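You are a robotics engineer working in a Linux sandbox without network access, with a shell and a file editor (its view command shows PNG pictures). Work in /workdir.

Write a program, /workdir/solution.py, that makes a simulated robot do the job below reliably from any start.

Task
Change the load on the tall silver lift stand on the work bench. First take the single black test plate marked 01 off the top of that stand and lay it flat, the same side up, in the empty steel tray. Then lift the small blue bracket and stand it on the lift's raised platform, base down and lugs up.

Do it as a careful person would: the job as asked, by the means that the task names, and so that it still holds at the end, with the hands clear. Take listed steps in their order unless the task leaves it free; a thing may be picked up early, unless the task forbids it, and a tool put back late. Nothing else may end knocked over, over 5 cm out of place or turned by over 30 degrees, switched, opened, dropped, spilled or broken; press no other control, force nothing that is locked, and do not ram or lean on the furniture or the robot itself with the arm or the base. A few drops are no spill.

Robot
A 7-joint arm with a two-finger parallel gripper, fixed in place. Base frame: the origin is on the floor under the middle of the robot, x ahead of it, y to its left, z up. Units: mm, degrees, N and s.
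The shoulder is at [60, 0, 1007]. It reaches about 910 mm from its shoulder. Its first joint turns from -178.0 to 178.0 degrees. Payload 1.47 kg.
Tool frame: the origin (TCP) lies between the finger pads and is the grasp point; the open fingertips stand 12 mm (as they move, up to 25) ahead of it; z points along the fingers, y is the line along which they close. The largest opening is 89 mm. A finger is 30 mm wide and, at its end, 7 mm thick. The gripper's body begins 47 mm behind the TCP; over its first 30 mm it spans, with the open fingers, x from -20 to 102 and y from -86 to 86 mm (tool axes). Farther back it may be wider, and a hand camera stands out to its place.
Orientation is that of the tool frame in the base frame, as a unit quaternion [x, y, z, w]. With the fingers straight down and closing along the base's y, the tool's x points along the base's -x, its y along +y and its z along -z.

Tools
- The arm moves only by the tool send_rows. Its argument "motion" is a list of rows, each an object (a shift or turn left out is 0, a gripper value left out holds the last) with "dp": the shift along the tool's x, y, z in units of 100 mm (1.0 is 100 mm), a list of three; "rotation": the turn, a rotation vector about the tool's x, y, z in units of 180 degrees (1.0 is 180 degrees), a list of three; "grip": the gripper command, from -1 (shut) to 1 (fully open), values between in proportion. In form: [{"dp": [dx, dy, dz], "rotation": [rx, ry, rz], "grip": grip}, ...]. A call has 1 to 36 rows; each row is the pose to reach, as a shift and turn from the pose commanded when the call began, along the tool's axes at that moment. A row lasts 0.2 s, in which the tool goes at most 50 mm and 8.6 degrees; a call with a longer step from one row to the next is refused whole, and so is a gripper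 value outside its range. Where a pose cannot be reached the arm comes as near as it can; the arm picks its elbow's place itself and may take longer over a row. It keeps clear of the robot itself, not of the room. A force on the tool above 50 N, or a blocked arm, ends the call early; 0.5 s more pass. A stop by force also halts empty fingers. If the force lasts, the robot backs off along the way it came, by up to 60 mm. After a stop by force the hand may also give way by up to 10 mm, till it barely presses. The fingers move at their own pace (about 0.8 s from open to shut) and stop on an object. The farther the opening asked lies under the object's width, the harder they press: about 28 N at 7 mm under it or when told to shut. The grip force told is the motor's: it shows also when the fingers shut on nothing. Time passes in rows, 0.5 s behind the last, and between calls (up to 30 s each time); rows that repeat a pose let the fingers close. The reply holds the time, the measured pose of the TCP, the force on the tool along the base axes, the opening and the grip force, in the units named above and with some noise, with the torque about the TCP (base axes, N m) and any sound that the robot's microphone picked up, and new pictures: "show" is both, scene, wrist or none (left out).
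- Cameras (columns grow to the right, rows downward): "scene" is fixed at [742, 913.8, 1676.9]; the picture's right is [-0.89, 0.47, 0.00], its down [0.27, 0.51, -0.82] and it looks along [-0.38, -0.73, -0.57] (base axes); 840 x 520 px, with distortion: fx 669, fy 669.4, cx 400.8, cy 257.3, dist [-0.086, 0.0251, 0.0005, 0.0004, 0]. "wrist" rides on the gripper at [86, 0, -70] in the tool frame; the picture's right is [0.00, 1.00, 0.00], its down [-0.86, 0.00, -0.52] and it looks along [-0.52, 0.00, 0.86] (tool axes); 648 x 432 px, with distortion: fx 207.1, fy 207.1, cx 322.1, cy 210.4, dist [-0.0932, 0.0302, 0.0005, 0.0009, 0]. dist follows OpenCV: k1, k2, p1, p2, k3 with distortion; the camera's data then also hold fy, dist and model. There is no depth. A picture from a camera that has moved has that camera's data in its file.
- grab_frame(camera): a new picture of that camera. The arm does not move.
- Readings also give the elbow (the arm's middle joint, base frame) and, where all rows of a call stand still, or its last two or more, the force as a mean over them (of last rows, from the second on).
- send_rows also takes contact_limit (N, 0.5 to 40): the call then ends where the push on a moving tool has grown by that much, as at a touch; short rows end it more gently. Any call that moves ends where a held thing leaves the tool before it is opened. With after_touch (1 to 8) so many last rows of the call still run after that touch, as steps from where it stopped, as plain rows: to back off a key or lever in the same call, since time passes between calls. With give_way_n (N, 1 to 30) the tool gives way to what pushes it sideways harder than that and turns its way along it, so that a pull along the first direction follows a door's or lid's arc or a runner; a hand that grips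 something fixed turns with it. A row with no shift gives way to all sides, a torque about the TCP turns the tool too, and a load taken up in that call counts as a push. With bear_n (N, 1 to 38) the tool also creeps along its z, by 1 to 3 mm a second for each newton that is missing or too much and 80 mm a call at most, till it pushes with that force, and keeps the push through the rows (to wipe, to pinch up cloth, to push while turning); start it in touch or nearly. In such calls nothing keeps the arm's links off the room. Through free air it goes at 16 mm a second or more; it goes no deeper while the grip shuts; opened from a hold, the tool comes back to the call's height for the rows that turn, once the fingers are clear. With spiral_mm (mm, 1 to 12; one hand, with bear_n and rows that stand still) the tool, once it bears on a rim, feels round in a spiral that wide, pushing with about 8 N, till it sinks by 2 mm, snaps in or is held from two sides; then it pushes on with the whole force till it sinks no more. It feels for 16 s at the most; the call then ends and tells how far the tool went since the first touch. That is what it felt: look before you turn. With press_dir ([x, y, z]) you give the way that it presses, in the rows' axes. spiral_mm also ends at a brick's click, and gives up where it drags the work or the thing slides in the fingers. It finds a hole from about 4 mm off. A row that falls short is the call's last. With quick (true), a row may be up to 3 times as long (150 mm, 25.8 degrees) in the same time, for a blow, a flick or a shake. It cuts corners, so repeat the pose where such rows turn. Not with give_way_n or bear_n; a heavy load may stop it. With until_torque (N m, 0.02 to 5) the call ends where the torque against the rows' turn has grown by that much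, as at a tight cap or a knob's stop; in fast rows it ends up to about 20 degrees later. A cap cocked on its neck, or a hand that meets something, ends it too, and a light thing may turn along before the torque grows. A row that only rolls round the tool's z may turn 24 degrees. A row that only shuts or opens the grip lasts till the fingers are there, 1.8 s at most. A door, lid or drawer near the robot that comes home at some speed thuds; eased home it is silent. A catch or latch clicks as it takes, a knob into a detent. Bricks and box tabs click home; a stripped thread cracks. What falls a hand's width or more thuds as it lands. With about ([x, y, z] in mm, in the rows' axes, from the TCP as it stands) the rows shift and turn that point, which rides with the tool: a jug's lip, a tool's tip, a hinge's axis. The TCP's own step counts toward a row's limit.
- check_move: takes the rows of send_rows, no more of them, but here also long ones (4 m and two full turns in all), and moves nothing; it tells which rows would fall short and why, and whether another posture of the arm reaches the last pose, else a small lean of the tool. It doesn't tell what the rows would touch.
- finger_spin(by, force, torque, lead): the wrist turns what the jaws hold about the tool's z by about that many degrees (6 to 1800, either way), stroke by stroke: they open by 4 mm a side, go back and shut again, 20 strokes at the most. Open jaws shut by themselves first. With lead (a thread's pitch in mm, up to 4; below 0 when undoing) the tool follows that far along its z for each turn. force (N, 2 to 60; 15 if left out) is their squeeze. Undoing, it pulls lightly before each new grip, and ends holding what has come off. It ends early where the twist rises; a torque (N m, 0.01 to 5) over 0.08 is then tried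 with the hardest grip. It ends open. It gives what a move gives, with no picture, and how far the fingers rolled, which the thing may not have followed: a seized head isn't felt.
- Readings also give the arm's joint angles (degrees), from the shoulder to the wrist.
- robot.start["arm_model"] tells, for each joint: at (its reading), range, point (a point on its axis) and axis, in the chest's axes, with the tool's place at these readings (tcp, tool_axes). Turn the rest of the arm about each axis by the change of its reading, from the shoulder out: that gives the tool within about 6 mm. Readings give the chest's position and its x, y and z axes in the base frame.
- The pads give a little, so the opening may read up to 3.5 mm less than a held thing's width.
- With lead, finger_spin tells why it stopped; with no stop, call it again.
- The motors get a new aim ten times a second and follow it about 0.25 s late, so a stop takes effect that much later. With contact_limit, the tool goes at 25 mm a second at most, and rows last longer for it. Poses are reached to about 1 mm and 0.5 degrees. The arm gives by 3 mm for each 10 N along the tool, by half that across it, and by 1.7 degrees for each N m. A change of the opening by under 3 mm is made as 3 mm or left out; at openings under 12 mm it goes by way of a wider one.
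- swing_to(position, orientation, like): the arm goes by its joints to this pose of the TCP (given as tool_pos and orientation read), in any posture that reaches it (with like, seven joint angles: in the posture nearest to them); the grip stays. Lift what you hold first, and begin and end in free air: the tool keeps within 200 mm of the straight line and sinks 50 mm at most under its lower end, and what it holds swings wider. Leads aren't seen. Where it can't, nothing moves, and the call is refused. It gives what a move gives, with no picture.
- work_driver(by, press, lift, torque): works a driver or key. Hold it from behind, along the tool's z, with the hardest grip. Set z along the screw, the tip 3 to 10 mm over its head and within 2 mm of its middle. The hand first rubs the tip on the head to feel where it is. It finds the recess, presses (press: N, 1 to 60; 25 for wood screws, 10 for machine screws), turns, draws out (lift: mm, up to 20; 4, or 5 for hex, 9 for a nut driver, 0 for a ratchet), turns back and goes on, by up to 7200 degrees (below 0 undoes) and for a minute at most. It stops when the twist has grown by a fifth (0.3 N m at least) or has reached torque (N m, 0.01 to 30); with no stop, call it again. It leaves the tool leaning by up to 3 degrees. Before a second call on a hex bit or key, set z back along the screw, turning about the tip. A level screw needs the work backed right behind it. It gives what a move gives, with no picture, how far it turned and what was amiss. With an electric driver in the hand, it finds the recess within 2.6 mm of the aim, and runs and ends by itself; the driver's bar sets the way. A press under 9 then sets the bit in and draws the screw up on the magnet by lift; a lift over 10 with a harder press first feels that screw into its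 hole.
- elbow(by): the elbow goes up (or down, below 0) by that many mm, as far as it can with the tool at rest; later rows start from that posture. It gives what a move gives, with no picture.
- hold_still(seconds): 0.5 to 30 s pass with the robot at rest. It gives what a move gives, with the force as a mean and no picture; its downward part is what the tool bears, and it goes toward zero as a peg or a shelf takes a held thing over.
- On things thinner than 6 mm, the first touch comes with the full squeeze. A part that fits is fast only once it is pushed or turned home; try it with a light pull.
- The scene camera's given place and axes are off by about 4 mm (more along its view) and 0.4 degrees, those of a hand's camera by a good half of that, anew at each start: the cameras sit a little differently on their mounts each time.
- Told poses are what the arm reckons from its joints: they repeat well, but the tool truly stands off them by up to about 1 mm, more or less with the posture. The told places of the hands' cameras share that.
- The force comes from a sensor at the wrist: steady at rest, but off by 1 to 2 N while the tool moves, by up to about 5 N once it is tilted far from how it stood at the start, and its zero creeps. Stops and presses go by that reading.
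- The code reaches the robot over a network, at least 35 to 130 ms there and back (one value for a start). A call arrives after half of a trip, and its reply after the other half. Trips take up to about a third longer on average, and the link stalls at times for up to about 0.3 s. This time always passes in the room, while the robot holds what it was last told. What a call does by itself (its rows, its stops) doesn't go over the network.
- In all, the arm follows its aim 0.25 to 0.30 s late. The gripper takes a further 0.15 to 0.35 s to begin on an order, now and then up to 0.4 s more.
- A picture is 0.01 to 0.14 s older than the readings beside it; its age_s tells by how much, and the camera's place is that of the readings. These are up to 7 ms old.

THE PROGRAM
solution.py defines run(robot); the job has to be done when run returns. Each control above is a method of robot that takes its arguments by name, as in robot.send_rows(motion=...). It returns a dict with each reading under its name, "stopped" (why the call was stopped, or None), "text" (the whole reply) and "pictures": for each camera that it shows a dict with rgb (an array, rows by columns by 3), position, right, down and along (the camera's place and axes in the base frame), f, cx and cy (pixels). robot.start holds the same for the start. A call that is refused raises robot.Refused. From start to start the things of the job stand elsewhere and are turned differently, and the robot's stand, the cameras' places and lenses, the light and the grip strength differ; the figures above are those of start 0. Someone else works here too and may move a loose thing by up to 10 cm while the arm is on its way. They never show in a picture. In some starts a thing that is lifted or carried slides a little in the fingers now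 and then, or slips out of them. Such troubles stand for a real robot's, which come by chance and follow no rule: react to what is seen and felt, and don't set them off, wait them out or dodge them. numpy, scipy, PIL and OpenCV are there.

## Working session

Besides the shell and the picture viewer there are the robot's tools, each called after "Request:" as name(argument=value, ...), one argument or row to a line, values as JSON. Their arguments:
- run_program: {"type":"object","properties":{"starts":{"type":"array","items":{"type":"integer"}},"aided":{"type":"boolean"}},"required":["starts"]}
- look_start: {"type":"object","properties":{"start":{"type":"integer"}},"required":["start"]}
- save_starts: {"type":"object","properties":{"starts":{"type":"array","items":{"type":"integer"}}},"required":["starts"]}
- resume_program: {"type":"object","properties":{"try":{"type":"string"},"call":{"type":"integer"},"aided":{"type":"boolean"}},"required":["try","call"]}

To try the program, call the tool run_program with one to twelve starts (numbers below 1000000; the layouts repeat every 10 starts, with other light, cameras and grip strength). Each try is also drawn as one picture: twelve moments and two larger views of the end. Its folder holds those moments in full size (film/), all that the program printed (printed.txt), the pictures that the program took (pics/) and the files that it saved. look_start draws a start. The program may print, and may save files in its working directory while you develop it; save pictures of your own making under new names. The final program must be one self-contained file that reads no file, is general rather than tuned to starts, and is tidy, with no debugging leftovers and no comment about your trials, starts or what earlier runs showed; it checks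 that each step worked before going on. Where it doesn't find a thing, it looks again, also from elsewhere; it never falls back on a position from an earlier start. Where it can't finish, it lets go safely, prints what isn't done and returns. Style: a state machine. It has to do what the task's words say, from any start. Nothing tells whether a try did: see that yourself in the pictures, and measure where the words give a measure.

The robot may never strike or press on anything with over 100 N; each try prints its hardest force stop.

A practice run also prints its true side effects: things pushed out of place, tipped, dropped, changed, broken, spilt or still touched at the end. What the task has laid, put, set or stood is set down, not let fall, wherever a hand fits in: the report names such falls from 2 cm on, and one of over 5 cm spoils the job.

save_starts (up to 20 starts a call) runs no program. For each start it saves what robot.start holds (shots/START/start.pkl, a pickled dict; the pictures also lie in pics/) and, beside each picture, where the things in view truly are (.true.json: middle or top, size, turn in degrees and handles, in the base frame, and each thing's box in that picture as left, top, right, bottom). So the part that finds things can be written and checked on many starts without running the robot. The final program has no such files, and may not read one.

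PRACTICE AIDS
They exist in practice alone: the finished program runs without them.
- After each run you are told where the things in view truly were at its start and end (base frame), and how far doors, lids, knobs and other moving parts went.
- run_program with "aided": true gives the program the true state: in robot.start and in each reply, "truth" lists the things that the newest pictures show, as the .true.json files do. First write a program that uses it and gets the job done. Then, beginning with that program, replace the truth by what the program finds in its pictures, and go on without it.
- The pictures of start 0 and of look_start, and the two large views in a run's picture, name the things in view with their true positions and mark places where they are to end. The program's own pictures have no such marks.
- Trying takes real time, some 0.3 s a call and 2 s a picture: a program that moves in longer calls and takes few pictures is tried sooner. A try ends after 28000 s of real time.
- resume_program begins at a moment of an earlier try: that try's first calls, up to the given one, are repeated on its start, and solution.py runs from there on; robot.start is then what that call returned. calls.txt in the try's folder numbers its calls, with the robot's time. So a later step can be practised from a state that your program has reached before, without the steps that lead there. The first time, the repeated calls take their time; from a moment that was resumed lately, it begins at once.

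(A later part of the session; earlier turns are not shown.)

```bash
cd /workdir && sed -n 420,900p solution.py
```

```text
    """Places on the level of middle where a dark patch, about as large as the plate, lies among lighter things."""
    grid = level_grid(middle, reach, 5.0, middle[2])
    dark, seen = np.sum([[view.sample(image, view.project(grid))
                          for image in ((view.light < 0.5) & ~view.blue & view.visible, view.visible)]
                         for view in views], axis=0)
    inner, outer = (cv2.blur(dark, (size, size)) / np.maximum(cv2.blur(seen, (size, size)), 0.5) for size in (11, 31))
    return [grid[cell] for cell in peaks(inner - outer, grid, 0.35, PLATE_SIZE)]


def shows_mark(view, pose):
    """Whether the face of the plate that is turned to the camera bears the white number in a corner."""
    side = np.sign((view.origin - pose[:3, 3]) @ pose[:3, 2])
    grid = level_grid((0, 0), 37, 0.5, side * PLATE_THICK / 2)
    pixels = view.project(apply(pose, grid))
    face = view.sample(view.light, pixels)
    ground = cv2.morphologyEx(cv2.GaussianBlur(face, (0, 0), 1.5), cv2.MORPH_OPEN, np.ones((25, 25), np.uint8))
    corners = (abs(grid[..., :2]).min(-1) > 20) & (abs(grid[..., :2]).max(-1) < 36)
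    writing = (face - ground > 0.09) & corners & (view.sample(view.visible, pixels) > 0.99)
    return writing.sum() > 40


def blue_spots(view, z):
    """Places on a level where a patch of blue, about as large as the bracket, lies clear of other things."""
    count, labels, stats, _ = cv2.connectedComponentsWithStats(
        cv2.morphologyEx(np.uint8(view.blue & view.visible), cv2.MORPH_CLOSE, np.ones((3, 3), np.uint8)))
    patches = [view.locate(labels == label, z) for label in range(1, count) if stats[label, cv2.CC_STAT_AREA] >= 25]
    return [spot for spot, area in patches if 500 < area < 4500 and view.local(spot)[2] < 1500]


def bracket_patches(views, pose):
    """For each view that shows it, the bracket's silhouette at a pose and the blue near it."""
    for view in views:
        body = view.silhouette(BRACKET_SHAPE, pose) & view.visible
        if body.sum() > 30:
            yield view, body, view.silhouette([block((-50, 50), (-30, 30), (-12, 50))], pose) & view.visible & view.blue


def blue_overlap(views, pose):
    """Intersection over union of the bracket's silhouette and the blue near it, as a mean over the views."""
    return np.mean([(body & blue).sum() / (body | blue).sum() for _, body, blue in bracket_patches(views, pose)] or 0)


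def centred_on_blue(views, pose, z):
    """A pose shifted along the level z so that the bracket's silhouette and the blue near it have the same middle."""
    shifts = [view.locate(blue, z)[0] - view.locate(body, z)[0]
              for view, body, blue in bracket_patches(views, pose) if blue.any()]
    return shift(*np.mean(shifts or [np.zeros(3)], axis=0)) @ pose


# The ways in which the bracket can lie: on its base, on its side, or on its lugs and one end.
BRACKET_LIES = [(np.eye(4), 180), (turn('x', 90), 360), (turn('y', 134.5), 360)]


def match_bracket(views, spot, z):
    """The lie of the bracket near a spot on the level z that explains the views best, as (overlap, pose)."""
    overlap, fits = functools.partial(blue_overlap, views), []
    for orientation, period in BRACKET_LIES:
        guesses = [shift(*spot[:2]) @ resting(BRACKET_SHAPE, turn('z', yaw) @ orientation, z)
                   for yaw in range(0, period, 20)]
        lying = max((fit_outline(BRACKET_SHAPE, centred_on_blue(views, guess, z + 17), views, 'warmth', SLIDING).pose
                     for guess in sorted(guesses, key=overlap, reverse=True)[:period // 90]), key=overlap)
        propped = fit_outline(BRACKET_SHAPE, lying, views, 'warmth', LOOSE).pose
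        fits += [(overlap(lying), lying), (overlap(propped) - 0.04, propped)]
    return max(fits, key=lambda item: item[0])


# ---------------------------------------------------------------- the arm and the room

class Arm:
    """Kinematics for many postures at once."""

    def __init__(self, start):
        model = start['arm_model']
        chest, tool = shift(*start['chest position']), shift(*model['tcp'])
        chest[:3, :3], tool[:3, :3] = np.transpose(start['chest axes']), np.transpose(model['tool_axes'])
        self.tool = chest @ tool
        self.tool[:3, :3] = Rotation.from_matrix(self.tool[:3, :3]).as_matrix()
        self.points = apply(chest, np.array(model['point'], float))
        self.axes = np.array(model['axis']) @ chest[:3, :3].T
        self.axes /= np.linalg.norm(self.axes, axis=1, keepdims=True)
        self.zero = np.array(model['at'], float)
        self.low, self.high = np.array(model['range'], float).T
        self.low[3] = 35.0                                     # keeps the elbow from stretching out
        self.shoulder = self.points[1]

    def forward(self, joints):
        """The tool's poses, and a point on and the direction of each joint's axis."""
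        frames = np.tile(np.eye(4), (len(joints), 1, 1))
        points, axes = [], []
        for point, axis, angles in zip(self.points, self.axes, np.radians(joints - self.zero).T):
            points.append(frames[:, :3, :3] @ point + frames[:, :3, 3])
            axes.append(frames[:, :3, :3] @ axis)
            step = np.tile(np.eye(4), (len(joints), 1, 1))
            step[:, :3, :3] = Rotation.from_rotvec(np.outer(angles, axis)).as_matrix()
            step[:, :3, 3] = point - step[:, :3, :3] @ point
            frames = frames @ step
        return frames @ self.tool, np.stack(points, 1), np.stack(axes, 1)

    def strain(self, joints):
        """Cost of each joint's angle: high near its limits, and for an elbow or wrist turned aside."""
        margin = np.maximum(np.minimum(joints - self.low, self.high - joints), 0)
        return 2 * np.exp(-margin / 10) + (joints / 90) ** 2 * np.array([0, 0, 0.6, 0, 0.1, 0, 0])

    def solve(self, poses, joints, rounds):
        """Postures near the given ones that reach the poses, and whether each does so within the limits."""
        for left in range(rounds, -1, -1):
            tools, points, axes = self.forward(joints)
            twist = Rotation.from_matrix(poses[:, :3, :3] @ np.swapaxes(tools[:, :3, :3], 1, 2)).as_rotvec()
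            error = np.c_[(poses - tools)[:, :3, 3] / 250, twist]
            if left == 0:
                break
            rates = np.concatenate([np.cross(axes, tools[:, None, :3, 3] - points) / 250, axes], 2)
            ease = np.clip(self.strain(joints - 1) - self.strain(joints + 1), -0.05, 0.05) * (left > 3)
            wanted = error - (ease[:, None] @ rates)[:, 0]
            gains = np.linalg.solve(np.swapaxes(rates, 1, 2) @ rates + 1e-3 * np.eye(6), wanted[..., None])
            step = np.degrees(ease + (rates @ gains)[..., 0])
            joints = joints + step * 25 / np.maximum(abs(step).max(1, keepdims=True), 25)
            joints[:, ::2] = (joints[:, ::2] + 180) % 360 - 180
            joints[:, 1::2] = np.clip(joints[:, 1::2], self.low[1::2], self.high[1::2])
        inside = np.minimum(joints - self.low, self.high - joints).min(1) > 5
        return joints, inside & (abs(error).max(1) < 0.01)

    def seeds(self, poses):
        """Postures to start from, several for each pose: the elbow up and the wrist in different ways."""
        wrists = list(itertools.product((0, 90, 170, -90), (60, -60)))
        joints = np.array([[heading(pose[:3, 3] - 200 * pose[:3, 2] - self.shoulder), 0, 0, 110, *wrist, 0]
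                           for pose in poses for wrist in wrists], float)
        left = np.swapaxes(self.forward(joints)[0][:, :3, :3], 1, 2) @ np.repeat(poses, len(wrists), 0)[:, :3, :3]
        joints[:, 6] = np.degrees(np.arctan2(left[:, 1, 0] - left[:, 0, 1], left[:, 0, 0] + left[:, 1, 1]))
        return joints.reshape(len(poses), len(wrists), 7)

    def follow(self, poses, joints):
        """The postures on straight ways through poses, or None where the arm cannot follow them smoothly."""
        path = [joints]
        for start, end in zip(poses, poses[1:]):
            length, angle = distance(start, end)
            for pose in between(start, end, np.linspace(0, 1, int(max(length / 20, angle / 7)) + 2)):
                solved, reached = self.solve(pose[None], path[-1][None], 5)
                if not reached[0] or abs(solved[0] - path[-1]).max() > 60:
                    return None
                path.append(solved[0])

    def raised(self, joints):
        """A posture with the same wrist, but with the elbow up and the hand drawn in and high."""
        wrist = self.forward(joints[None])[1][0, 5]
        return np.r_[heading(wrist - self.shoulder), -25, 0, 90, joints[4:]]

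    def spheres(self, joints):
        """Centres and radii of spheres that cover the arm from the hand's flange to the elbow."""
        tools, points, _ = self.forward(joints)
        elbow, wrist = points[:, 3:4], points[:, 5:6]
        forearm = wrist + np.linspace(0, 1, 6)[:, None] * (elbow - wrist)
        flange = apply(tools, np.array([[0, 0, -150.0], [0, 0, -200], [0, 0, -247]]))
        return np.concatenate([flange, forearm], 1), np.array([52, 52, 55] + [65] * 6)


@functools.lru_cache(maxsize=None)
def hand_spheres(opening):
    """Points that fill the hand, and the room that each of them needs."""
    fingers = np.vstack([filled(part, 5) for part in finger_shape(opening)])
    rest = np.vstack([filled(part, 15) for part in hand_shape(opening)])
    return np.vstack([fingers, rest]), np.r_[np.zeros(len(fingers)), np.full(len(rest), 4.0)]


class Room:
    """What is known of the bench: the lift, the tray, and where other things lie."""
    CELL, REACH = 3.0, 900.0

    def __init__(self, shoulder):
        self.shoulder = shoulder
        self.facing = 0.0                              # the direction in which the work lies
        self.lift = self.tray = None
        self.mishaps = []                              # poses of the tool where picking or putting went wrong
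        self.grid = level_grid(shoulder, self.REACH, self.CELL, BENCH_Z)
        self.seen = np.zeros(self.grid.shape[:2], bool)
        self.bare = np.zeros_like(self.seen)
        self.heights = np.zeros(self.seen.shape)
        self.inland = np.zeros(self.seen.shape)        # distance from the bench's edge

    @property
    def middle(self):
        """The middle of the part of the bench that the arm works on."""
        return np.r_[self.shoulder[:2] + polar(400, self.facing), BENCH_Z]

    def nearest_first(self, spots):
        """Those of some spots that lie in that part of the bench, from its middle outward."""
        return sorted((spot for spot in spots if np.linalg.norm(spot - self.middle) < 500),
                      key=lambda spot: np.linalg.norm(spot - self.middle))

    def set_lift(self, platform):
        """Takes a level pose on the platform's top, of which any side may face the robot."""
        self.facing, yaw = heading(platform[:3, 3] - self.shoulder), heading(platform[:3, 0])
        self.lift = shift(*platform[:3, 3]) @ turn('z', yaw + 90 * np.round((self.facing - yaw) / 90))

    def at_lift(self, pose):
        return self.lift is not None and bool(np.linalg.norm((pose - self.lift)[:3, 3]) < 90)

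    def tray_margin(self, points):
        """How far points lie inside of the tray's outer edge."""
        return (np.array(TRAY_SIZE) / 2 - abs(apply(np.linalg.inv(self.tray), points)[..., :2])).min(-1)

    def level_at(self, spot):
        """Height of the surface that a thing at this spot would lie on."""
        if self.at_lift(shift(*spot)):
            return self.lift[2, 3]
        return BENCH_Z + TRAY_FLOOR * (self.tray is not None and self.tray_margin(spot[None])[0] > 0)

    def forget(self):
        self.seen[:] = self.bare[:] = False

    def note(self, view):
        pixels = view.project(self.grid)
        visible = view.sample(view.visible, pixels) > 0.99
        self.seen |= visible
        self.bare |= visible & (view.sample(view.bench, pixels) > 0.99)

    def face_bench(self):
        """Takes the work to lie toward the near part of the bench."""
        offsets = (self.grid - self.shoulder)[..., :2]
        near = np.uint8(self.bare & (np.linalg.norm(offsets, axis=-1) < 600))
        self.facing = heading(offsets[cv2.morphologyEx(near, cv2.MORPH_OPEN, self.disc(70)) > 0].sum(0))

    def cells(self, points):
        index = np.round((points[..., :2] - self.grid[0, 0, :2]) / self.CELL).astype(int)
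        return np.clip(index, 0, len(self.grid) - 1)

    def footprint(self, shape, pose, grow):
        mask = np.zeros(self.seen.shape, np.uint8)
        cv2.fillConvexPoly(mask, cv2.convexHull(np.int32(self.cells(apply(pose, np.vstack(shape))))), 1)
        return cv2.dilate(mask, self.disc(2 * grow)) > 0

    def disc(self, diameter):
        return cv2.getStructuringElement(cv2.MORPH_ELLIPSE, (int(diameter / self.CELL) // 2 * 2 + 1,) * 2)

    def update(self, shape, pose, thin_things=True):
        """Makes the height map, without the thing in hand. Other things are taken to be the taller the wider."""
        self.bare |= self.footprint(shape, pose, 6) & (pose[2, 3] < BENCH_Z + 60)
        if self.tray is not None:
            self.bare |= self.footprint(TRAY_SHAPE, self.tray, 9)
        top = np.zeros(self.seen.shape, np.uint8)
        if self.bare.any():
            cv2.fillConvexPoly(top, cv2.convexHull(cv2.findNonZero(np.uint8(self.bare))), 1)
        self.inland = cv2.distanceTransform(top, cv2.DIST_L2, 5) * self.CELL
        things = np.uint8(self.seen & ~self.bare & (self.inland > 15))
        self.heights[:] = 0
        for width, height in ((6, 9 * thin_things), (24, 45), (100, 120)):
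            self.heights[cv2.morphologyEx(things, cv2.MORPH_OPEN, self.disc(width)) > 0] = height
        if self.tray is not None:
            margin = self.tray_margin(self.grid)
            self.heights[margin > -4] = TRAY_RIM
            self.heights[margin > 6] = TRAY_FLOOR

    def over_bench(self, poses):
        column, row = self.cells(poses[..., :3, 3]).T
        return bool(np.all(self.inland[row, column] > 30))

    def mishaps_at(self, tool):
        return sum(np.linalg.norm((tool - other)[:3, 3]) < 25 and abs(tool[:3, 1] @ other[:3, 1]) > 0.9
                   for other in self.mishaps)

    def clearance(self, points, radii):
        """For each set of spheres, the least gap to the bench, the things on it and the lift."""
        column, row = np.moveaxis(self.cells(points), -1, 0)
        gaps = points[..., 2] - BENCH_Z - self.heights[row, column]
        if self.lift is not None:
            local = apply(np.linalg.inv(self.lift), points)
            near = abs(local[..., :2]).max(-1) < 220
            for low, high in LIFT_BOXES:
                outside = np.maximum(low - local[near], local[near] - high)
                gaps[near] = np.minimum(gaps[near], np.linalg.norm(np.maximum(outside, 0), axis=1)
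                                        + np.minimum(outside.max(1), 0))
        return (gaps - radii).min(-1)

    def free_spots(self, near):
        """A few well separated places on the bare bench, handy for the arm and not far from a given one."""
        room = cv2.distanceTransform(np.uint8(self.bare & (self.heights == 0)), cv2.DIST_L2, 5) * self.CELL
        radius = np.linalg.norm((self.grid - self.shoulder)[..., :2], axis=-1)
        merit = np.minimum(room, 110) - 0.25 * abs(radius - 440) - 0.1 * np.linalg.norm(self.grid - near, axis=-1)
        return [self.grid[cell] for cell in peaks(np.where(room < 62, -np.inf, merit), self.grid, -np.inf, 80)]

    def gate_over(self, pose):
        """A pose over a low one that is high enough to travel from, and out from under the lift."""
        gate = shift(z=max(0.0, TRAVEL_Z - pose[2, 3])) @ pose
        if self.lift is not None and pose[2, 3] < TRAVEL_Z - 20:
            away = (pose - self.lift)[:2, 3]
            gate[:2, 3] += away * max(0.0, 210 / np.linalg.norm(away) - 1)
        return gate

    def approach(self, tool, back=0.0):
        """The poses passed on the way to a grip: the gate, out in the open, and the hover over it or that far back."""
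        up = np.array([0, 0, 1.0]) - tool[2, 1] * tool[:3, 1]
        if self.at_lift(tool):
            hover = shift(*32 * up) @ tool
            return shift(*-125 * self.lift[:3, 0] + (0, 0, 10)) @ hover, hover
        hover = shift(*65 * up - back * np.cross(up, tool[:3, 1])) @ tool
        return self.gate_over(hover), hover


# ---------------------------------------------------------------- the two loads

@dataclass
class Grip:
    tool: np.ndarray       # the tool's pose in the load's frame
    width: float
    opening: float         # before and after the hold
    cost: float


def pad_points(tool, width):
    return apply(tool, filled(finger_shape(width)[0], 1.0))


def plate_grips():
    """Grips on two opposite edges; the farther the fingertips reach past the plate, the safer the hold."""
    grips = []
    for tilt, depth, off in itertools.product((*range(-60, 30, 15), *range(30, 66, 5)), (12, 6, -0.4), (0, -18, 18)):
        pad = pad_points(leaning(0, tilt), PLATE_SIZE)
        rise = -PLATE_THICK / 2 - depth - pad[:, 2].min()
        touching = abs(pad[:, 2] + rise) < PLATE_THICK / 2
        tool = shift(off - pad[touching, 0].mean(), 0, rise) @ leaning(0, tilt)
        cost = 0.2 / np.sqrt(touching.mean()) + 0.25 * (12 - depth) + abs(tilt) / 60 + abs(off) / 12
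        grips += [Grip(turn('x', flip) @ turn('z', yaw) @ tool, PLATE_SIZE, 85.8, cost)
                  for flip in (0, 180) for yaw in range(0, 360, 90)]
    return grips


def bracket_grips():
    """Grips that close on the faces of the lugs or, less gladly, on other parts of the bracket."""
    def faces(x, y, z):
        return (z < 24.5) & (abs(x) < 15) | (np.hypot(x, z - 24.5) < 13.5)

    def flanks(x, y, z):
        return (z < 23) & (abs(abs(y) - 10.5) < 3.5) & (not np.any((z < 10) & (abs(y) < 16)))

    def ends(x, y, z):
        return (abs(z - 4) < 4) & (abs(y) < 14)

    def crowns(x, y, z):
        return (abs(x) < 4) & (abs(abs(y) - 10.5) < 3.5)

    kinds = [(faces, shift(z=23), 28, 0), (flanks, shift(z=26) @ turn('z', 90), 32, 1.5),
             (ends, shift(z=4) @ turn('z', 90), 70, 3), (crowns, shift(z=19) @ turn('x', 90), 38, 3)]
    grips = []
    for (touching, aim, width, cost), tilt, depth in itertools.product(
            kinds, (*range(-170, 181, 10), 35, 45, 55), (14, 10, 5, 0)):
        tool = aim @ leaning(0, tilt) @ shift(z=depth - fingertip_z(width))
        share = touching(*pad_points(tool, width).T).mean()
        if share > 0.02:
            cost += 0.5 / np.sqrt(share) + abs(tilt) / 60 + (14 - depth) / 15
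            grips += [Grip(turn('z', yaw) @ tool, width, width + 16, cost) for yaw in (0, 180)]
    return grips


class Load:
    """What is known of a thing that is to be moved."""

    def __init__(self, grips):
        self.grips = grips
        self.pose = None
        self.leads = []            # places to look for it, the likeliest first
        self.handled = False       # the fingers have closed on it
        self.set_down = False      # it was last let go of where it belongs
        self.reseatings = 0        # how often it was found there without that


class Plate(Load):
    """Its origin is its middle, and its z axis comes out of the marked face."""
    name = 'the test plate'
    task = 'lay the test plate in the tray, the same side up'
    shape, size, cue = PLATE_SHAPE, (PLATE_SIZE, PLATE_SIZE), 'colour'

    def __init__(self):
        super().__init__(plate_grips())

    def sightings(self, views, room):
        planes = [shift(*room.middle + (0, 0, height)) for height in (6, 18)]
        flat = [pose[:3, 3] for score, pose in match_rectangles(views, self.size, self.cue, planes, 450) if score > 0.4]
        return flat + room.nearest_first(dark_spots(views, room.middle + (0, 0, 15), 450))

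    def locate(self, views, middle):
        """Looks for the plate near a place on a surface, first lying there and then leaning on something."""
        lying = [shift(*middle + (0, 0, height)) for height in (5, 12, 20)]
        pose = find_rectangle(self.shape, self.size, views, self.cue, LOOSE, lying, 170)
        if pose is not None or middle[2] > TRAVEL_Z:
            return pose
        leaning_planes = [shift(*spot[:2], middle[2] + 5 + polar(40, tilt)[1]) @ turn('z', azimuth) @ turn('y', tilt)
                          for spot in dark_spots(views, middle + (0, 0, 20), 170)
                          for tilt in (22, 45) for azimuth in range(0, 360, 45)]
        return find_rectangle(self.shape, self.size, views, self.cue, LOOSE, leaning_planes, 90)

    def recognise(self, views, spot, room):
        if room.at_lift(shift(*spot)) and fit_outline(PLATFORM_SHAPE, room.lift, views, 'colour', SLIDING, 3).good(0.8):
            return None            # the platform is bare
        pose = self.locate(views, np.r_[spot[:2], room.level_at(spot)])
        if pose is None:
            return None
        level = room.level_at(pose[:3, 3])
        flat = shift(*pose[:2, 3], level + PLATE_THICK / 2) @ turn('z', heading(pose[:3, 0]))
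        flat, free = (fit_outline(self.shape, guess, views, self.cue, freedom, 4)
                      for guess, freedom in ((flat, SLIDING), (pose, LOOSE)))
        pose = flat.pose if flat.support > free.support - (0.2 if room.at_lift(pose) else 0.04) else free.pose
        if not -5 < lowest(self.shape, pose) - level < 50:
            return None
        if any(shows_mark(view, pose) for view in views):
            return pose
        return pose @ turn('x', 180) if pose[2, 3] > level + 1 else None

    def seat(self, room):
        return room.tray

    def goals(self, room):
        return [(room.tray @ shift(x, 0, TRAY_FLOOR + PLATE_THICK / 2) @ turn('z', yaw), abs(x) / 60)
                for x in (0, -30, 30) for yaw in range(0, 360, 90)]

    def halfway_lies(self):
        """Ways to put it down for a new grip: face up, or else on an edge, leaning so as to settle face up."""
        return [[resting(self.shape, np.eye(4), 0)],
                [shift(x=35) @ resting(self.shape, turn('y', 76) @ turn('z', yaw), 0) for yaw in range(0, 360, 90)]]

    def is_placed(self, room):
        return (slope(self.pose) < 4 and room.tray_margin(apply(self.pose, self.shape[0])).min() > 0
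                and self.pose[2, 3] < BENCH_Z + TRAY_FLOOR + PLATE_THICK + 2)


class Bracket(Load):
    """Its origin is the middle of its base's underside; x runs along the base and z toward the lugs."""
    name = 'the blue bracket'
    task = "stand the blue bracket on the lift's platform"
    shape, cue = BRACKET_SHAPE, 'warmth'

    def __init__(self):
        super().__init__(bracket_grips())

    def sightings(self, views, room):
        return room.nearest_first([spot for view in views for spot in blue_spots(view, BENCH_Z + 17)])

    def recognise(self, views, spot, room):
        level = room.level_at(spot)
        spots = [min(found, key=lambda other: np.linalg.norm(other - spot))
                 for found in (blue_spots(view, level + 17) for view in views) if found]
        if not spots or np.linalg.norm(np.mean(spots, 0) - spot) > 250:
            return None
        spot = np.mean(spots, 0)
        overlap, pose = match_bracket(views, spot, room.level_at(spot))
        return pose if overlap > 0.58 else None

    def seat(self, room):
        return room.lift

    def goals(self, room):
        return [(room.lift @ turn('z', yaw), 0.0) for yaw in range(0, 360, 90)]

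    def halfway_lies(self):
        """Ways to put it down for a new grip: on its base, or so near to that that it settles there."""
        return [[np.eye(4)], [resting(self.shape, turn('y', tilt), 0) for tilt in (-50, -35, -20, 20, 35, 50)]]

    def is_placed(self, room):
        x, y, z = difference(room.lift, self.pose)[0]
        return slope(self.pose) < 8 and max(abs(x), abs(y)) < 18 and abs(z) < 6


# ---------------------------------------------------------------- moving and looking

class Setback(Exception):
    """A step did not work out; the state machine tries it another way."""


class Refusal(Setback):
    """The robot would not take a call; nothing has moved."""


class Blocked(Setback):
    """No grip on the load can be planned."""


class Dropped(Setback):
    """The load is no longer in the fingers."""


class Rig:
```

```bash
cd /workdir && sed -n 900,1280p solution.py
```

```text
class Rig:
    """The robot, with what it holds: planned moves, the gripper and the cameras."""
    TRAVEL_GAP = 12.0
    TOUCH, LIGHT_TOUCH = 2.5, 1.0      # the lift's platform sinks under about 2 N
    BEARING = 5.0
    SQUEEZE = 12.0                     # gives the full grip; fingers that shut farther on nothing would hit the bench

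    def __init__(self, robot):
        self.robot, self.reading = robot, robot.start
        self.arm = Arm(robot.start)
        self.room = Room(self.arm.shoulder)
        self.held = self.grip = None
        self.way_out = []
        self.offsets = []
        camera = View(robot.start['pictures']['wrist'])
        self.camera = shift(*camera.origin)
        self.camera[:3, :3] = camera.axes.T
        self.camera = np.linalg.inv(self.pose) @ self.camera

    @property
    def pose(self):
        pose = shift(*self.reading['tool_pos'])
        pose[:3, :3] = Rotation.from_quat(self.reading['orientation']).as_matrix()
        return pose

    @property
    def joints(self):
        return np.array(self.reading['joint angles'], float)

    @property
    def opening(self):
        return float(np.clip(self.reading['opening'], 0, FULL_OPENING))

    @property
    def held_pose(self):
        return self.pose @ np.linalg.inv(self.grip.tool)

    def call(self, control, **arguments):
        """Runs a control and tells why it stopped early, if it did."""
        try:
            self.reading = getattr(self.robot, control)(**arguments)
        except self.robot.Refused as refusal:
            raise Refusal(f'{control} was refused: {refusal}') from None
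        stopped = self.reading['stopped']
        if self.held and (self.opening < self.grip.width - 6 or 'left the tool' in (stopped or '')):
            raise Dropped(f'{self.held.name} left the fingers')
        return stopped

    def rows(self, poses):
        steps = (difference(self.pose, pose) for pose in poses)
        return [{'dp': (move / 100).tolist(), 'rotation': (spin / 180).tolist()} for move, spin in steps]

    def glide(self, target, step=40.0):
        """Goes straight to a pose, starting and ending gently, by at most step mm a row."""
        length, angle = distance(self.pose, target)
        count = int(np.pi / 2 * max(length / step, angle / 8)) + 1
        if count > 36:
            self.glide(between(self.pose, target, [0.5])[0], step)
            return self.glide(target, step)
        shares = (1 - np.cos(np.pi * np.arange(1, count + 1) / count)) / 2
        stopped = self.call('send_rows', motion=self.rows(between(self.pose, target, shares)))
        if not close(self.pose, target, 6, 3):
            raise Setback(f'a move fell short: {stopped}')

    def reach(self, target, step):
        """Goes to a pose unless the tool is there, and once more if it ends a little off."""
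        for _ in range(2):
            if not close(self.pose, target, 1.0, 0.6):
                self.glide(target, step)

    def feel(self, target, step):
        """Goes slowly toward a pose; True if something is touched on the way, twice at the same place."""
        start, touch = self.pose, None
        limit = self.LIGHT_TOUCH if self.room.at_lift(target) else self.TOUCH
        for _ in range(12):
            count = int(np.clip(np.ceil(distance(self.pose, target)[0] / step), 1, 36))
            poses = between(self.pose, target, np.arange(1, count + 1) / count)
            if not self.call('send_rows', motion=self.rows(poses), contact_limit=limit):
                return False
            if touch is not None and close(touch, self.pose, 2.0, 2):
                break
            touch, step = self.pose, min(step, 1.5)
            back = (start - target)[:3, 3]
            self.glide(shift(*3 * back / max(np.linalg.norm(back), 1e-6)) @ touch)
        return True

    def draw(self, way):
        """Moves along a level way while bearing down on what the fingertips touch."""
        count = min(36, int(np.linalg.norm(way) / 2) + 1)
        poses = between(self.pose, shift(*way) @ self.pose, np.arange(1, count + 1) / count)
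        self.call('send_rows', motion=self.rows(poses), bear_n=self.BEARING, press_dir=(-self.pose[2, :3]).tolist())

    def set_opening(self, opening):
        if abs(opening - self.opening) > 1:
            self.call('send_rows', motion=[{'grip': 2 * opening / FULL_OPENING - 1}] * 2)

    def in_reach(self, poses):
        return 'every row is in reach' in self.robot.check_move(motion=self.rows(poses))['text']

    def view(self, picture, offset=(0, 0, 0), margin=9):
        """A picture as a view with the hand masked out."""
        view = View(picture, offset)
        view.hide(finger_shape(self.opening) + hand_shape(self.opening)[:3], self.pose, margin)
        return view

    def look(self):
        """A new view from the hand camera. Also measures how a held load now sits in the fingers."""
        picture = self.robot.grab_frame(camera='wrist')['pictures']['wrist']
        if not self.held and self.opening > 84 and len(self.offsets) < 5:
            offset = mount_offset(picture, self.pose, self.opening)
            if offset is not None:
                self.offsets.append(offset)
        view = self.view(picture, np.median(self.offsets, axis=0), 3) if self.offsets else self.view(picture)
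        if self.held:
            self.measure_hold(view.within(self.pose))
            view.hide(self.held.shape, self.held_pose, 5)
        self.room.note(view)
        return view

    def measure_hold(self, view):
        """Fits the held load where it was and, in case that it has slid, farther down between the pads."""
        down = -self.pose[2, :3] * (1, 0, 1)
        fits = [fit_outline(self.held.shape, shift(*slide * down) @ np.linalg.inv(self.grip.tool), [view],
                            self.held.cue, BETWEEN_PADS, 14) for slide in (0, 11, 22)]
        fit = max(fits, key=lambda fit: fit.support + 0.1 * (fit is fits[0]))
        if fit.good(0.55, 0.2):
            self.grip = replace(self.grip, tool=np.linalg.inv(fit.pose))

    def look_from_outside(self):
        return self.view(self.robot.grab_frame(camera='scene')['pictures']['scene'])

    def hand_gaps(self, tools, opening):
        points, radii = hand_spheres(round(opening, 1))
        return self.room.clearance(apply(tools, points), radii)

    def postures(self, chains):
        """For each chain of poses, the best posture in which the arm can go along it, as cost and first joints."""
        seeds = self.arm.seeds(chains[:, 0])
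        poses = np.repeat(chains, seeds.shape[1], 0)
        first, usable = self.arm.solve(poses[:, 0], seeds.reshape(-1, 7), 24)
        costs = abs(first - self.joints).max(1) / 200
        joints = first.copy()
        for index in range(chains.shape[1]):
            if not usable.any():
                break
            solved, reached = self.arm.solve(poses[usable, index], joints[usable], 7)
            centres, radii = self.arm.spheres(solved)
            off_column = np.linalg.norm((centres - self.arm.shoulder)[:, :4, :2], axis=-1) > 135
            reached &= (off_column | (centres[:, :4, 2] > self.arm.shoulder[2] + 160)).all(1)
            reached &= (self.room.clearance(centres, radii) > 10) & (abs(solved - joints[usable]).max(1) < 70)
            costs[usable] += self.arm.strain(solved).sum(1) / 2
            joints[usable] = solved
            usable[usable] = reached
        costs = np.where(usable, costs, np.inf).reshape(seeds.shape[:2])
        return costs.min(1), first.reshape(seeds.shape)[np.arange(len(chains)), costs.argmin(1)]

    def is_clear(self, postures):
        """Whether the arm, the hand and what it holds keep clear of the room along a path."""
        tools = self.arm.forward(postures)[0]
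        gaps = self.hand_gaps(tools, np.round(self.opening))
        gaps = np.minimum(gaps, self.room.clearance(*self.arm.spheres(postures)))
        if self.held:
            points = np.vstack(self.held.shape + [filled(self.held.shape[0], 12)])
            gaps = np.minimum(gaps, self.room.clearance(apply(tools @ np.linalg.inv(self.grip.tool), points), 0))
        return gaps.min() > min(self.TRAVEL_GAP, gaps[0] - 1, gaps[-1] - 1)

    def straight_path(self, poses, then=()):
        """The postures on straight ways from here through poses, or None if they or those then are not clear."""
        path = self.arm.follow([self.pose, *poses], self.joints)
        if path is None or not self.is_clear(path):
            return None
        rest = self.arm.follow([poses[-1], *then], path[-1])
        if rest is None or self.room.clearance(*self.arm.spheres(rest)).min() < 5:
            return None
        return path if self.in_reach([*poses, *then]) else None

    def leave(self):
        """Backs out of the place where the hand last worked."""
        while self.way_out:
            self.glide(self.way_out.pop(0), 25.0)

    def rise(self):
        """Goes up to where it can travel, if the way there is clear."""
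        risen = self.room.gate_over(self.pose)
        if not close(self.pose, risen, 2, 1) and self.straight_path([risen]) is not None:
            self.glide(risen)

    def travel(self, target, gate, joints, then=()):
        """Goes to a target, if need be by way of its gate in the given posture, so that the poses then can follow."""
        self.leave()
        risen = self.room.gate_over(self.pose)
        middle = between(risen, gate, [0.5])[0]
        middle[:3, 3] = *self.arm.shoulder[:2] + polar(380, heading(middle[:3, 3] - self.arm.shoulder)), BENCH_Z + 420
        for route in ([target], [gate, target], [risen, target], [risen, gate, target], [risen, middle, gate, target]):
            path = self.straight_path(route, then)
            if path is not None and (self.held or abs(path[-1] - joints).max() < 70):
                break
        else:
            self.rise()
            self.swing(joints)
            route = [target]
            if self.straight_path(route, then) is None:
                raise Setback('the arm cannot get there')
        for pose in route:
            if not close(self.pose, pose, 2, 1):
                self.glide(pose)

    def swing(self, joints):
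        """Changes posture by the joints, directly or by way of raised postures; a load is kept over the bench."""
        first, last = self.arm.raised(self.joints), self.arm.raised(joints)
        paths = []
        for stops in ([], [last], [first], [first, last]):
            corners = [self.joints, *stops, joints]
            legs = [np.linspace(start, end, 8 * int(abs(end - start).max() / 50 + 1) + 1)[1:]
                    for start, end in zip(corners, corners[1:])]
            paths.append(np.vstack([self.joints, *legs]))
        paths = [path for path in paths if self.is_clear(path)]
        if not paths:
            raise Setback('there is no clear way there')
        path = min(paths, key=lambda path: bool(self.held) and not self.room.over_bench(self.arm.forward(path)[0]))
        for piece in path[1:].reshape(-1, 8, 7):
            self.swing_along(piece)

    def swing_along(self, postures):
        """Swings to the last of a row of postures; in two halves where the whole is refused."""
        pose = self.arm.forward(postures)[0][-1]
        try:
            self.call('swing_to', position=pose[:3, 3].tolist(), like=postures[-1].tolist(),
                      orientation=Rotation.from_matrix(pose[:3, :3]).as_quat().tolist())
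        except Refusal:
            if len(postures) == 1:
                raise
            for half in np.split(postures, 2):
                self.swing_along(half)
        if not close(self.pose, pose, 8, 4) or abs(self.joints - postures[-1]).max() > 40:
            raise Setback('a swing fell short')

    def visit(self, poses, costs):
        """Goes to the cheapest of some poses in free air that it can get to, and tells which, or None."""
        chains = np.array([(self.room.gate_over(pose), pose) for pose in poses])
        strain, joints = self.postures(chains)
        costs = np.where(self.hand_gaps(chains, FULL_OPENING).min(1) > 25, strain + costs, np.inf)
        for index in [index for index in np.argsort(costs)[:4] if np.isfinite(costs[index])]:
            try:
                self.travel(chains[index, 1], chains[index, 0], joints[index])
                return index
            except Dropped:
                raise
            except Setback:
                continue
        return None


# ---------------------------------------------------------------- planning grips

@dataclass
class Work:
    """A pose of the tool at a load, for picking it up or putting it down."""
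    tool: np.ndarray
    grip: Grip
    cost: float
    goal: np.ndarray = None        # the pose in which the load is to be put
    back: float = 0.0              # the hand comes in on a slant, from this far back
    joints: np.ndarray = None      # the posture at its gate
    final: bool = False            # the goal is where the load belongs


def has_room(rig, work):
    """Whether the hand fits at a work, with the fingers open and shut, and on its way there."""
    if (rig.room.clearance(apply(work.tool, np.vstack(finger_shape(work.grip.width))), 0) < 0.2
            or rig.hand_gaps(work.tool, work.grip.opening) < 0.2):
        return False
    gate, hover = rig.room.approach(work.tool, work.back)
    way = np.vstack([between(work.tool, hover, [0.3, 0.6]), between(hover, gate, [0, 0.33, 0.66, 1])])
    return np.all(rig.hand_gaps(way, work.grip.opening) > (0, 0, 2, 2, 2, 2))


def is_handy(room, tool):
    """Whether the hand is fairly upright, and at the lift has its camera high enough to look down on it."""
    return tool[2, 2] < 0.3 and abs(tool[2, 1]) < 0.6 and (tool[2, 0] > -0.25 or not room.at_lift(tool))


def workable(rig, works, limit):
    """The cheapest of the works for which the hand has room and the arm a posture, with their whole cost."""
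    works = [replace(work, cost=work.cost + 2 * rig.room.mishaps_at(work.tool))
             for work in works if is_handy(rig.room, work.tool)]
    works.sort(key=lambda work: work.cost)
    found = []
    for first in range(0, len(works), 60):
        batch = [work for work in works[first:first + 60] if has_room(rig, work)]
        if batch:
            costs, joints = rig.postures(np.array([(*rig.room.approach(work.tool, work.back), work.tool)
                                                   for work in batch]))
            found += [replace(work, cost=work.cost + cost, joints=posture)
                      for work, cost, posture in zip(batch, costs, joints) if np.isfinite(cost)]
        if len(found) >= limit:
            break
    return sorted(found, key=lambda work: work.cost)[:limit]


def touchdown(load, goal, grip):
    """The tool's pose at which the load, or the fingertips that reach past it, come down at a goal."""
    tool = goal @ grip.tool
    return shift(z=max(0.0, lowest(load.shape, goal) - lowest(finger_shape(grip.width), tool)) + 0.5) @ tool


def destinations(rig, load):
    """Lists of (pose, cost) where the load may be put: where it belongs, then places for a new grip."""
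    spots = rig.room.free_spots(np.r_[load.seat(rig.room)[:2, 3], BENCH_Z])
    as_it_lies = resting(load.shape, shift(*-load.pose[:3, 3]) @ load.pose, 0)
    return [load.goals(rig.room)] + [
        [(shift(*spot) @ turn('z', yaw) @ lie, 0.3 * rank + slope(lie) / 60)
         for rank, spot in enumerate(spots) for lie in lies
         for yaw in heading(spot - rig.arm.shoulder) + np.arange(0, 360, 45)]
        for lies in (*load.halfway_lies(), [as_it_lies])]


def placings(load, goals, grip, cost=0.0):
    """The works that put the load, so gripped, at the goals, with the fingers closing along a level line."""
    return [Work(touchdown(load, goal, grip), grip, cost + extra, goal)
            for goal, extra in goals if abs((goal @ grip.tool)[2, 1]) < 0.1]


def plan_pick(rig, load):
    """The best grip on the load with which it can also be put where it belongs, or else a step nearer to that."""
    for thin_things, back in itertools.product((True, False), (0, 100)):
        rig.room.update(load.shape, load.pose, thin_things)
        picks = workable(rig, [Work(load.pose @ grip.tool, grip, grip.cost, back=back) for grip in load.grips], 80)
        if picks and load.is_placed(rig.room):
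            return picks[0]
        for goals in destinations(rig, load):
            places = workable(rig, [work for pick in picks for work in placings(load, goals, pick.grip, pick.cost)], 25)
            pairs = [(place.cost + abs(place.joints - pick.joints).max() / 120, pick)
                     for place in places for pick in picks if pick.grip is place.grip]
            if pairs:
                return min(pairs, key=lambda pair: pair[0])[1]
    raise Blocked(f'there is no way to grip {load.name}')


def plan_place(rig, load, aside):
    """The best work that puts the held load down; with aside, not where it belongs."""
    rig.room.update(load.shape, load.pose)
    for stage, goals in enumerate(destinations(rig, load)):
        places = [] if aside and stage == 0 else workable(rig, placings(load, goals, rig.grip), 25)
        if places:
            return replace(places[0], final=stage == 0)
    raise Setback(f'there is no way to put {load.name} down')


def plan_slide(rig, plate):
    """The best work that sets the shut fingertips on the middle of the plate."""
    works = []
    for azimuth, tilt in itertools.product(range(0, 360, 45), (10, 30)):
        hand = leaning(azimuth, tilt)
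        tool = shift(*plate.pose[:3, 3] + (0, 0, PLATE_THICK / 2)) @ hand @ shift(15, 0, -fingertip_z(0))
        works.append(Work(tool, Grip(np.linalg.inv(plate.pose) @ tool, 0, 0, 0), tilt / 30))
    for work in workable(rig, works, 1):
        return work
    raise Blocked(f'there is no way to touch {plate.name}')


# ---------------------------------------------------------------- the job

class State(Enum):
    SURVEY = auto()        # find the lift, with the plate on it, and the tray
    SEARCH = auto()        # look over the bench for the load
    INSPECT = auto()       # look at it closely
    PICK = auto()
    SLIDE = auto()         # the plate lies too near the tray's rim to be gripped
    CARRY = auto()         # bring it over its place, or over a place for a new grip
    FIND_TRAY = auto()     # the tray is not under the held plate
    LOWER = auto()         # set it down by feel and let go
    CHECK = auto()         # see that it lies where it belongs
    REVIEW = auto()        # see that both loads are still in place
    GIVE_UP = auto()
    DONE = auto()


class Job:
    TRIES = {State.SURVEY: 8, State.SEARCH: 10, State.INSPECT: 120, State.PICK: 50, State.SLIDE: 10,
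             State.CARRY: 50, State.FIND_TRAY: 10, State.REVIEW: 4}
```

```bash
cd /workdir && sed -n 1280,1642p solution.py
```

```text
             State.CARRY: 50, State.FIND_TRAY: 10, State.REVIEW: 4}
    # Pairs of places high over the bench: azimuth from straight toward the work, and radius.
    LOOKOUTS = [[(-14, 360), (14, 360)], [(-30, 400), (0, 310)], [(28, 400), (-4, 420)], [(-55, 400), (-22, 330)]]

    def __init__(self, robot):
        self.rig = Rig(robot)
        self.room = self.rig.room
        self.plate, self.bracket = Plate(), Bracket()
        self.to_do = [self.plate, self.bracket]
        self.work = None           # the picking or putting that is under way
        self.misses = 0            # setbacks with the load in this grip
        self.vain_looks = []       # places of the camera from which the load was last sought in vain
        self.tray_stayed = False   # a second search found the tray in the same place
        self.reviewed = False
        self.tries = dict.fromkeys(State, 0)
        self.trouble = None

        views = [self.rig.view(picture) for picture in robot.start['pictures'].values()]
        for view in views:
            self.room.note(view)
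        self.room.face_bench()
        self.room.forget()
        self.bracket.leads = self.bracket.sightings(views, self.room)[:1]

    @property
    def load(self):
        return self.to_do[0]

    def run(self):
        state = State.SURVEY
        while state is not State.DONE:
            self.tries[state] += 1
            if self.tries[state] > self.TRIES.get(state, np.inf):
                state = State.GIVE_UP
            try:
                state = getattr(self, state.name.lower())()
            except Setback as setback:
                self.trouble = setback
                print(f'{state.name}: {setback}')
                state = self.after_setback(state, setback)

    def after_setback(self, state, setback):
        rig, work, self.work = self.rig, self.work, None
        if isinstance(setback, Dropped):
            pose, rig.held = rig.held_pose, None
            self.load.leads = [self.room.lift[:3, 3]] * self.room.at_lift(pose) + [np.r_[pose[:2, 3], BENCH_Z]]
            return State.INSPECT
        if state not in (State.PICK, State.SLIDE, State.CARRY, State.LOWER, State.CHECK):
            return state
        if work is not None:
            self.room.mishaps.append(work.tool)
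        if rig.held:
            self.misses += 1
            return State.CARRY
        self.load.leads = [self.load.pose[:3, 3]]
        if not isinstance(setback, Blocked):
            return State.INSPECT
        in_tray = self.load is self.plate and self.room.tray_margin(self.plate.pose[None, :3, 3])[0] > 0
        return State.SLIDE if in_tray and state is State.PICK else State.SEARCH

    # ------------------------------------------------------------ looking

    def overview(self, attempt):
        """Views of the whole bench from high up; other ones at each attempt."""
        rig, room, views = self.rig, self.room, []
        now = heading(rig.pose[:3, 3] - room.shoulder) - room.facing
        tilts = (15, 25, 5) if rig.held else (40, 30, 50)
        for azimuth, radius in sorted(self.LOOKOUTS[attempt % len(self.LOOKOUTS)], key=lambda at: abs(at[0] - now)):
            place = shift(*room.shoulder[:2] + polar(radius, room.facing + azimuth), BENCH_Z + 470)
            if rig.visit([place @ leaning(room.facing + azimuth / 2, tilt) for tilt in tilts], [0, 2, 2]) is not None:
                if not rig.held:
                    rig.set_opening(FULL_OPENING)
                views.append(rig.look())
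        if not views:
            raise Setback('no place to look from can be reached')
        return views

    def close_views(self, spot):
        """Two views of a spot from near by, from different directions; other ones after a vain look."""
        rig, views = self.rig, []
        outward = heading(spot - self.room.shoulder)
        poses, costs = [], []
        for azimuth, tilt, away in itertools.product(range(-90, 91, 30), (0, 15, 35, 50, 65, 80), (210, 300)):
            camera = leaning(outward + azimuth, tilt) @ rig.camera
            camera[:3, 3] = spot - away * camera[:3, 2]
            tried = sum(np.linalg.norm(camera[:3, 3] - place) < 60 for place in self.vain_looks)
            poses.append(camera @ np.linalg.inv(rig.camera))
            costs.append(abs(azimuth) / 120 + abs(tilt - 31) / 40 + (away - 210) / 60 + tried)
        directions = (np.array(poses) @ rig.camera)[:, :3, 2]
        for _ in range(2):
            chosen = rig.visit(poses, costs)
            if chosen is None:
                raise Setback('no place to look from can be reached')
            rig.set_opening(FULL_OPENING)
            views.append(rig.look())
            costs = costs + 10 * (directions @ directions[chosen] > np.cos(np.radians(25)))
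        return views

    def spot_tray(self, views, middle, reach):
        rim = shift(*middle[:2], BENCH_Z + TRAY_RIM)
        pose = find_rectangle(TRAY_SHAPE, TRAY_SIZE, views, 'yellow', SLIDING, [rim], reach)
        if pose is not None:
            self.room.tray = pose
        return pose is not None

    def refit_tray(self, views):
        """Follows the tray in new views; False if it is not to be seen in them."""
        fit = fit_outline(TRAY_SHAPE, self.room.tray, views, 'yellow', SLIDING, 12)
        if not fit.good(0.78, 0.15):
            return self.spot_tray(views, self.room.tray[:3, 3], 260)
        self.room.tray = fit.pose
        return True

    def refit_platform(self, view):
        fit = fit_outline(PLATFORM_SHAPE, self.room.lift, [view], 'colour', LEVEL)
        pose = fit.pose
        if not fit.good(0.7, 0.5):
            pose = find_rectangle(PLATFORM_SHAPE, (PLATFORM_SIZE,) * 2, [view], 'colour', LEVEL, [self.room.lift], 130)
        if pose is None:
            raise Setback("the lift's platform is not to be seen in its raised place")
        self.room.set_lift(pose)

    def refit_load(self, freedom):
        """Measures the load again in a new view, and tells how far it was off."""
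        load = self.load
        fit = fit_outline(load.shape, load.pose, [self.rig.look()], load.cue, freedom, 12)
        if not fit.good(0.65):
            raise Setback(f'{load.name} is not where it was')
        error, load.pose = distance(load.pose, fit.pose)[0], fit.pose
        if load is self.plate and not load.handled:
            self.room.set_lift(load.pose @ shift(z=-PLATE_THICK / 2))
        return error

    # ------------------------------------------------------------ states

    def survey(self):
        room, plate = self.room, self.plate
        views = self.overview(self.tries[State.SURVEY] - 1)
        top = shift(*room.shoulder[:2] + polar(620, room.facing), BENCH_Z + PLATFORM_HEIGHT + PLATE_THICK)
        planes = [shift(z=offset) @ top for offset in (-10, 0, 10)]
        pose = find_rectangle(plate.shape, plate.size, views, plate.cue, LEVEL, planes, 340)
        if pose is not None:
            plate.pose = pose
            room.set_lift(pose @ shift(z=-PLATE_THICK / 2))
        if not self.spot_tray(views, room.middle, 500):
            self.spot_tray([self.rig.look_from_outside()], room.middle, 500)
        if plate.pose is None or room.tray is None:
            raise Setback('the test plate or the tray is not to be seen')
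        self.bracket.leads = self.bracket.leads or self.bracket.sightings(views, room)[:1]
        return State.PICK

    def search(self):
        load = self.load
        self.room.forget()
        views = self.overview(self.tries[State.SEARCH] - 1)
        self.refit_tray(views)
        for spot in load.sightings(views, self.room) + load.sightings([self.rig.look_from_outside()], self.room):
            if len(load.leads) < 3 and all(np.linalg.norm(spot - other) > 70 for other in load.leads):
                load.leads.append(spot)
        if load.handled:
            load.leads.insert(1, self.room.lift[:3, 3])
        return State.INSPECT

    def inspect(self):
        load = self.load
        if load is self.plate and not load.handled:
            return State.SURVEY
        if not load.leads:
            return State.SEARCH
        spot = load.leads.pop(0)
        views = self.close_views(spot)
        if self.room.tray_margin(spot[None])[0] > -80:
            self.refit_tray(views)
        pose = load.recognise(views, spot, self.room)
        if pose is None:
            self.vain_looks += [view.origin for view in views]
            raise Setback(f'{load.name} is not there')
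        load.pose, self.vain_looks = pose, []
        if np.linalg.norm(pose[:2, 3] - spot[:2]) > 45:
            load.leads.insert(0, pose[:3, 3])
            return State.INSPECT
        if not load.is_placed(self.room):
            return State.PICK
        # What has fallen into its place is set down anew, if the fingers can get at it.
        load.reseatings += not load.set_down
        return self.next_load() if load.set_down or load.reseatings > 4 else State.PICK

    def pick(self):
        rig, room, load = self.rig, self.room, self.load
        work = self.work = plan_pick(rig, load)
        grip = work.grip
        gate, hover = room.approach(work.tool, work.back)
        at_lift = room.at_lift(work.tool)
        rig.travel(gate if at_lift else hover, gate, work.joints, then=[hover, work.tool])
        rig.set_opening(grip.opening)
        if at_lift:
            self.refit_load(SLIDING)
            rig.way_out = [gate]
        for _ in range(3):
            rig.reach(room.approach(load.pose @ grip.tool, work.back)[1], 25.0)
            if self.refit_load(LEVEL if at_lift and load is self.plate else SLIDING) < 4:
                break

        tool = load.pose @ grip.tool
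        gate, hover = room.approach(tool, work.back)
        rig.reach(hover, 10.0)
        rig.way_out = [hover, gate] if at_lift else [hover]
        if not rig.feel(between(hover, tool, [0.4])[0], 4.0):
            rig.feel(tool, 2.0)
        if not close(rig.pose, tool, 2.5, 2):
            raise Setback(f'the fingers met something on their way to {load.name}')

        load.handled, load.set_down, self.reviewed = True, False, False
        rig.set_opening(grip.width - rig.SQUEEZE)
        if abs(rig.opening - grip.width + 0.5) > 3.5:
            rig.set_opening(grip.opening)
            raise Setback(f'the fingers did not close on {load.name}')
        rig.held, rig.grip = load, replace(grip, tool=np.linalg.inv(load.pose) @ rig.pose)
        self.misses = 0
        if load.is_placed(room):
            self.work = replace(work, tool=rig.pose, goal=load.pose, final=True)
            rig.glide(shift(z=28) @ rig.pose, 6.0)
            return State.LOWER
        rig.glide(hover, 8.0)
        if not at_lift:
            rig.look()
            if distance(grip.tool, rig.grip.tool)[0] > 15:     # it has slid to the fingertips: grip it anew
                self.work = replace(work, tool=touchdown(load, load.pose, rig.grip), goal=load.pose)
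                return State.LOWER
        rig.way_out.pop(0)
        rig.leave()
        return State.CARRY

    def slide(self):
        """Presses the plate flat with the fingertips and draws it toward the middle of the tray."""
        rig, plate = self.rig, self.plate
        work = self.work = plan_slide(rig, plate)
        way = (self.room.tray - plate.pose)[:3, 3] * (1, 1, 0)
        way *= 25 / max(np.linalg.norm(way), 25)
        gate, hover = self.room.approach(work.tool)
        rig.travel(hover, gate, work.joints, then=[work.tool, shift(*way) @ work.tool])
        rig.set_opening(0)
        rig.way_out = [hover]
        if not rig.feel(shift(z=BENCH_Z - plate.pose[2, 3]) @ work.tool, 3.0):
            raise Setback(f'the fingertips did not come down on {plate.name}')
        rig.way_out = [shift(*way) @ hover]
        rig.draw(way)
        plate.leads, self.work = [plate.pose[:3, 3] + way], None
        return State.INSPECT

    def carry(self):
        rig, room, load = self.rig, self.room, self.load
        work = self.work = plan_place(rig, load, aside=self.misses > 2)
        gate, hover = room.approach(work.tool)
        at_lift = room.at_lift(work.tool)
        rig.travel(gate if at_lift else hover, gate, work.joints, then=[hover, work.tool])
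        if not at_lift:
            rig.way_out = [hover]
            rig.feel(shift(z=30) @ work.tool, 5.0)

        view, goal = rig.look(), work.goal
        if work.final:
            in_seat = np.linalg.inv(load.seat(room)) @ goal
            if at_lift:
                self.refit_platform(view)
            elif not (self.refit_tray([view]) or self.tray_stayed):
                return State.FIND_TRAY
            goal, self.tray_stayed = load.seat(room) @ in_seat, False
        tool = touchdown(load, goal, rig.grip)
        if not close(tool, work.tool, 15, 12):
            return State.CARRY

        self.work = replace(work, tool=tool, goal=goal)
        gate, hover = room.approach(tool)
        rig.way_out = [gate] if at_lift else [hover]
        rig.reach(hover if at_lift else shift(z=30) @ tool, 20.0)
        rig.way_out = [hover, gate] if at_lift else [hover]
        return State.LOWER

    def find_tray(self):
        before = self.room.tray
        self.rig.leave()
        if not (self.refit_tray([self.rig.look()]) or self.refit_tray([self.rig.look_from_outside()])
                or self.spot_tray(self.overview(self.tries[State.FIND_TRAY] - 1), before[:3, 3], 450)):
            raise Setback('the tray is not to be seen')
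        self.tray_stayed = distance(before, self.room.tray)[0] < 5
        return State.CARRY

    def lower(self):
        rig, load, work = self.rig, self.load, self.work
        if not (rig.feel(shift(z=9) @ work.tool, 3.0) or rig.feel(shift(z=-8) @ work.tool, 1.0)):
            raise Setback(f'nothing bears {load.name} there')
        if work.final and rig.pose[2, 3] - work.tool[2, 3] > 12:
            raise Setback(f'{load.name} met something on its way down')
        load.pose, load.set_down, load.leads = work.goal, work.final, [work.goal[:3, 3]]
        rig.held = self.work = None
        rig.set_opening(rig.grip.opening)
        return State.CHECK if work.final else State.INSPECT

    def check(self):
        rig, load, views = self.rig, self.load, []
        while rig.way_out:
            rig.glide(rig.way_out.pop(0), 15.0 if views else 8.0)
            views.append(rig.look())
        fit = fit_outline(load.shape, load.pose, views, load.cue, LEVEL if len(views) > 1 else SLIDING, 12)
        if not fit.good():
            raise Setback(f'{load.name} does not lie as it was put')
        load.pose = fit.pose
        if load is self.plate and not (shows_mark(views[0], load.pose) and self.refit_tray(views)):
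            raise Setback('the plate is not seen face up in the tray')
        if not load.is_placed(self.room):
            raise Setback(f'{load.name} is not where it belongs')
        return self.next_load()

    def next_load(self):
        self.to_do.pop(0)
        if self.to_do:
            return State.INSPECT
        return State.DONE if self.reviewed else State.REVIEW

    def review(self):
        views = self.overview(self.tries[State.REVIEW] - 1)
        self.refit_tray(views)
        self.reviewed = True
        for load in (self.plate, self.bracket):
            fit = fit_outline(load.shape, load.pose, views, load.cue, SLIDING, 3)
            if not (fit.good() and close(fit.pose, load.pose, 10, 15) and load.is_placed(self.room)):
                self.to_do.append(load)
                load.leads = [load.pose[:3, 3]]
        return State.INSPECT if self.to_do else State.DONE

    def give_up(self):
        """Puts down what is held, on the bare bench if it can, and backs away."""
        rig = self.rig
        try:
            rig.leave()
            if rig.held:
                self.put_aside()
            rig.rise()
        except Setback as setback:
            print(f'GIVE_UP: {setback}')
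        for load in self.to_do:
            print(f'Not done: {load.task}. Last trouble: {self.trouble}')
        return State.DONE

    def put_aside(self):
        rig = self.rig
        for spot in self.room.free_spots(rig.pose[:3, 3]):
            over = shift(*spot + (0, 0, 110) - rig.pose[:3, 3]) @ rig.pose
            if rig.straight_path([over]) is not None:
                rig.glide(over)
                break
        if not self.room.over_bench(rig.held_pose):
            raise Setback(f'there is no safe place to let go of {rig.held.name}')
        for _ in range(10):
            if rig.feel(shift(z=-60) @ rig.pose, 2.0):
                rig.held = None
                return rig.set_opening(rig.grip.opening)
        raise Setback(f'nothing bears {rig.held.name}')


def run(robot):
    Job(robot).run()
```

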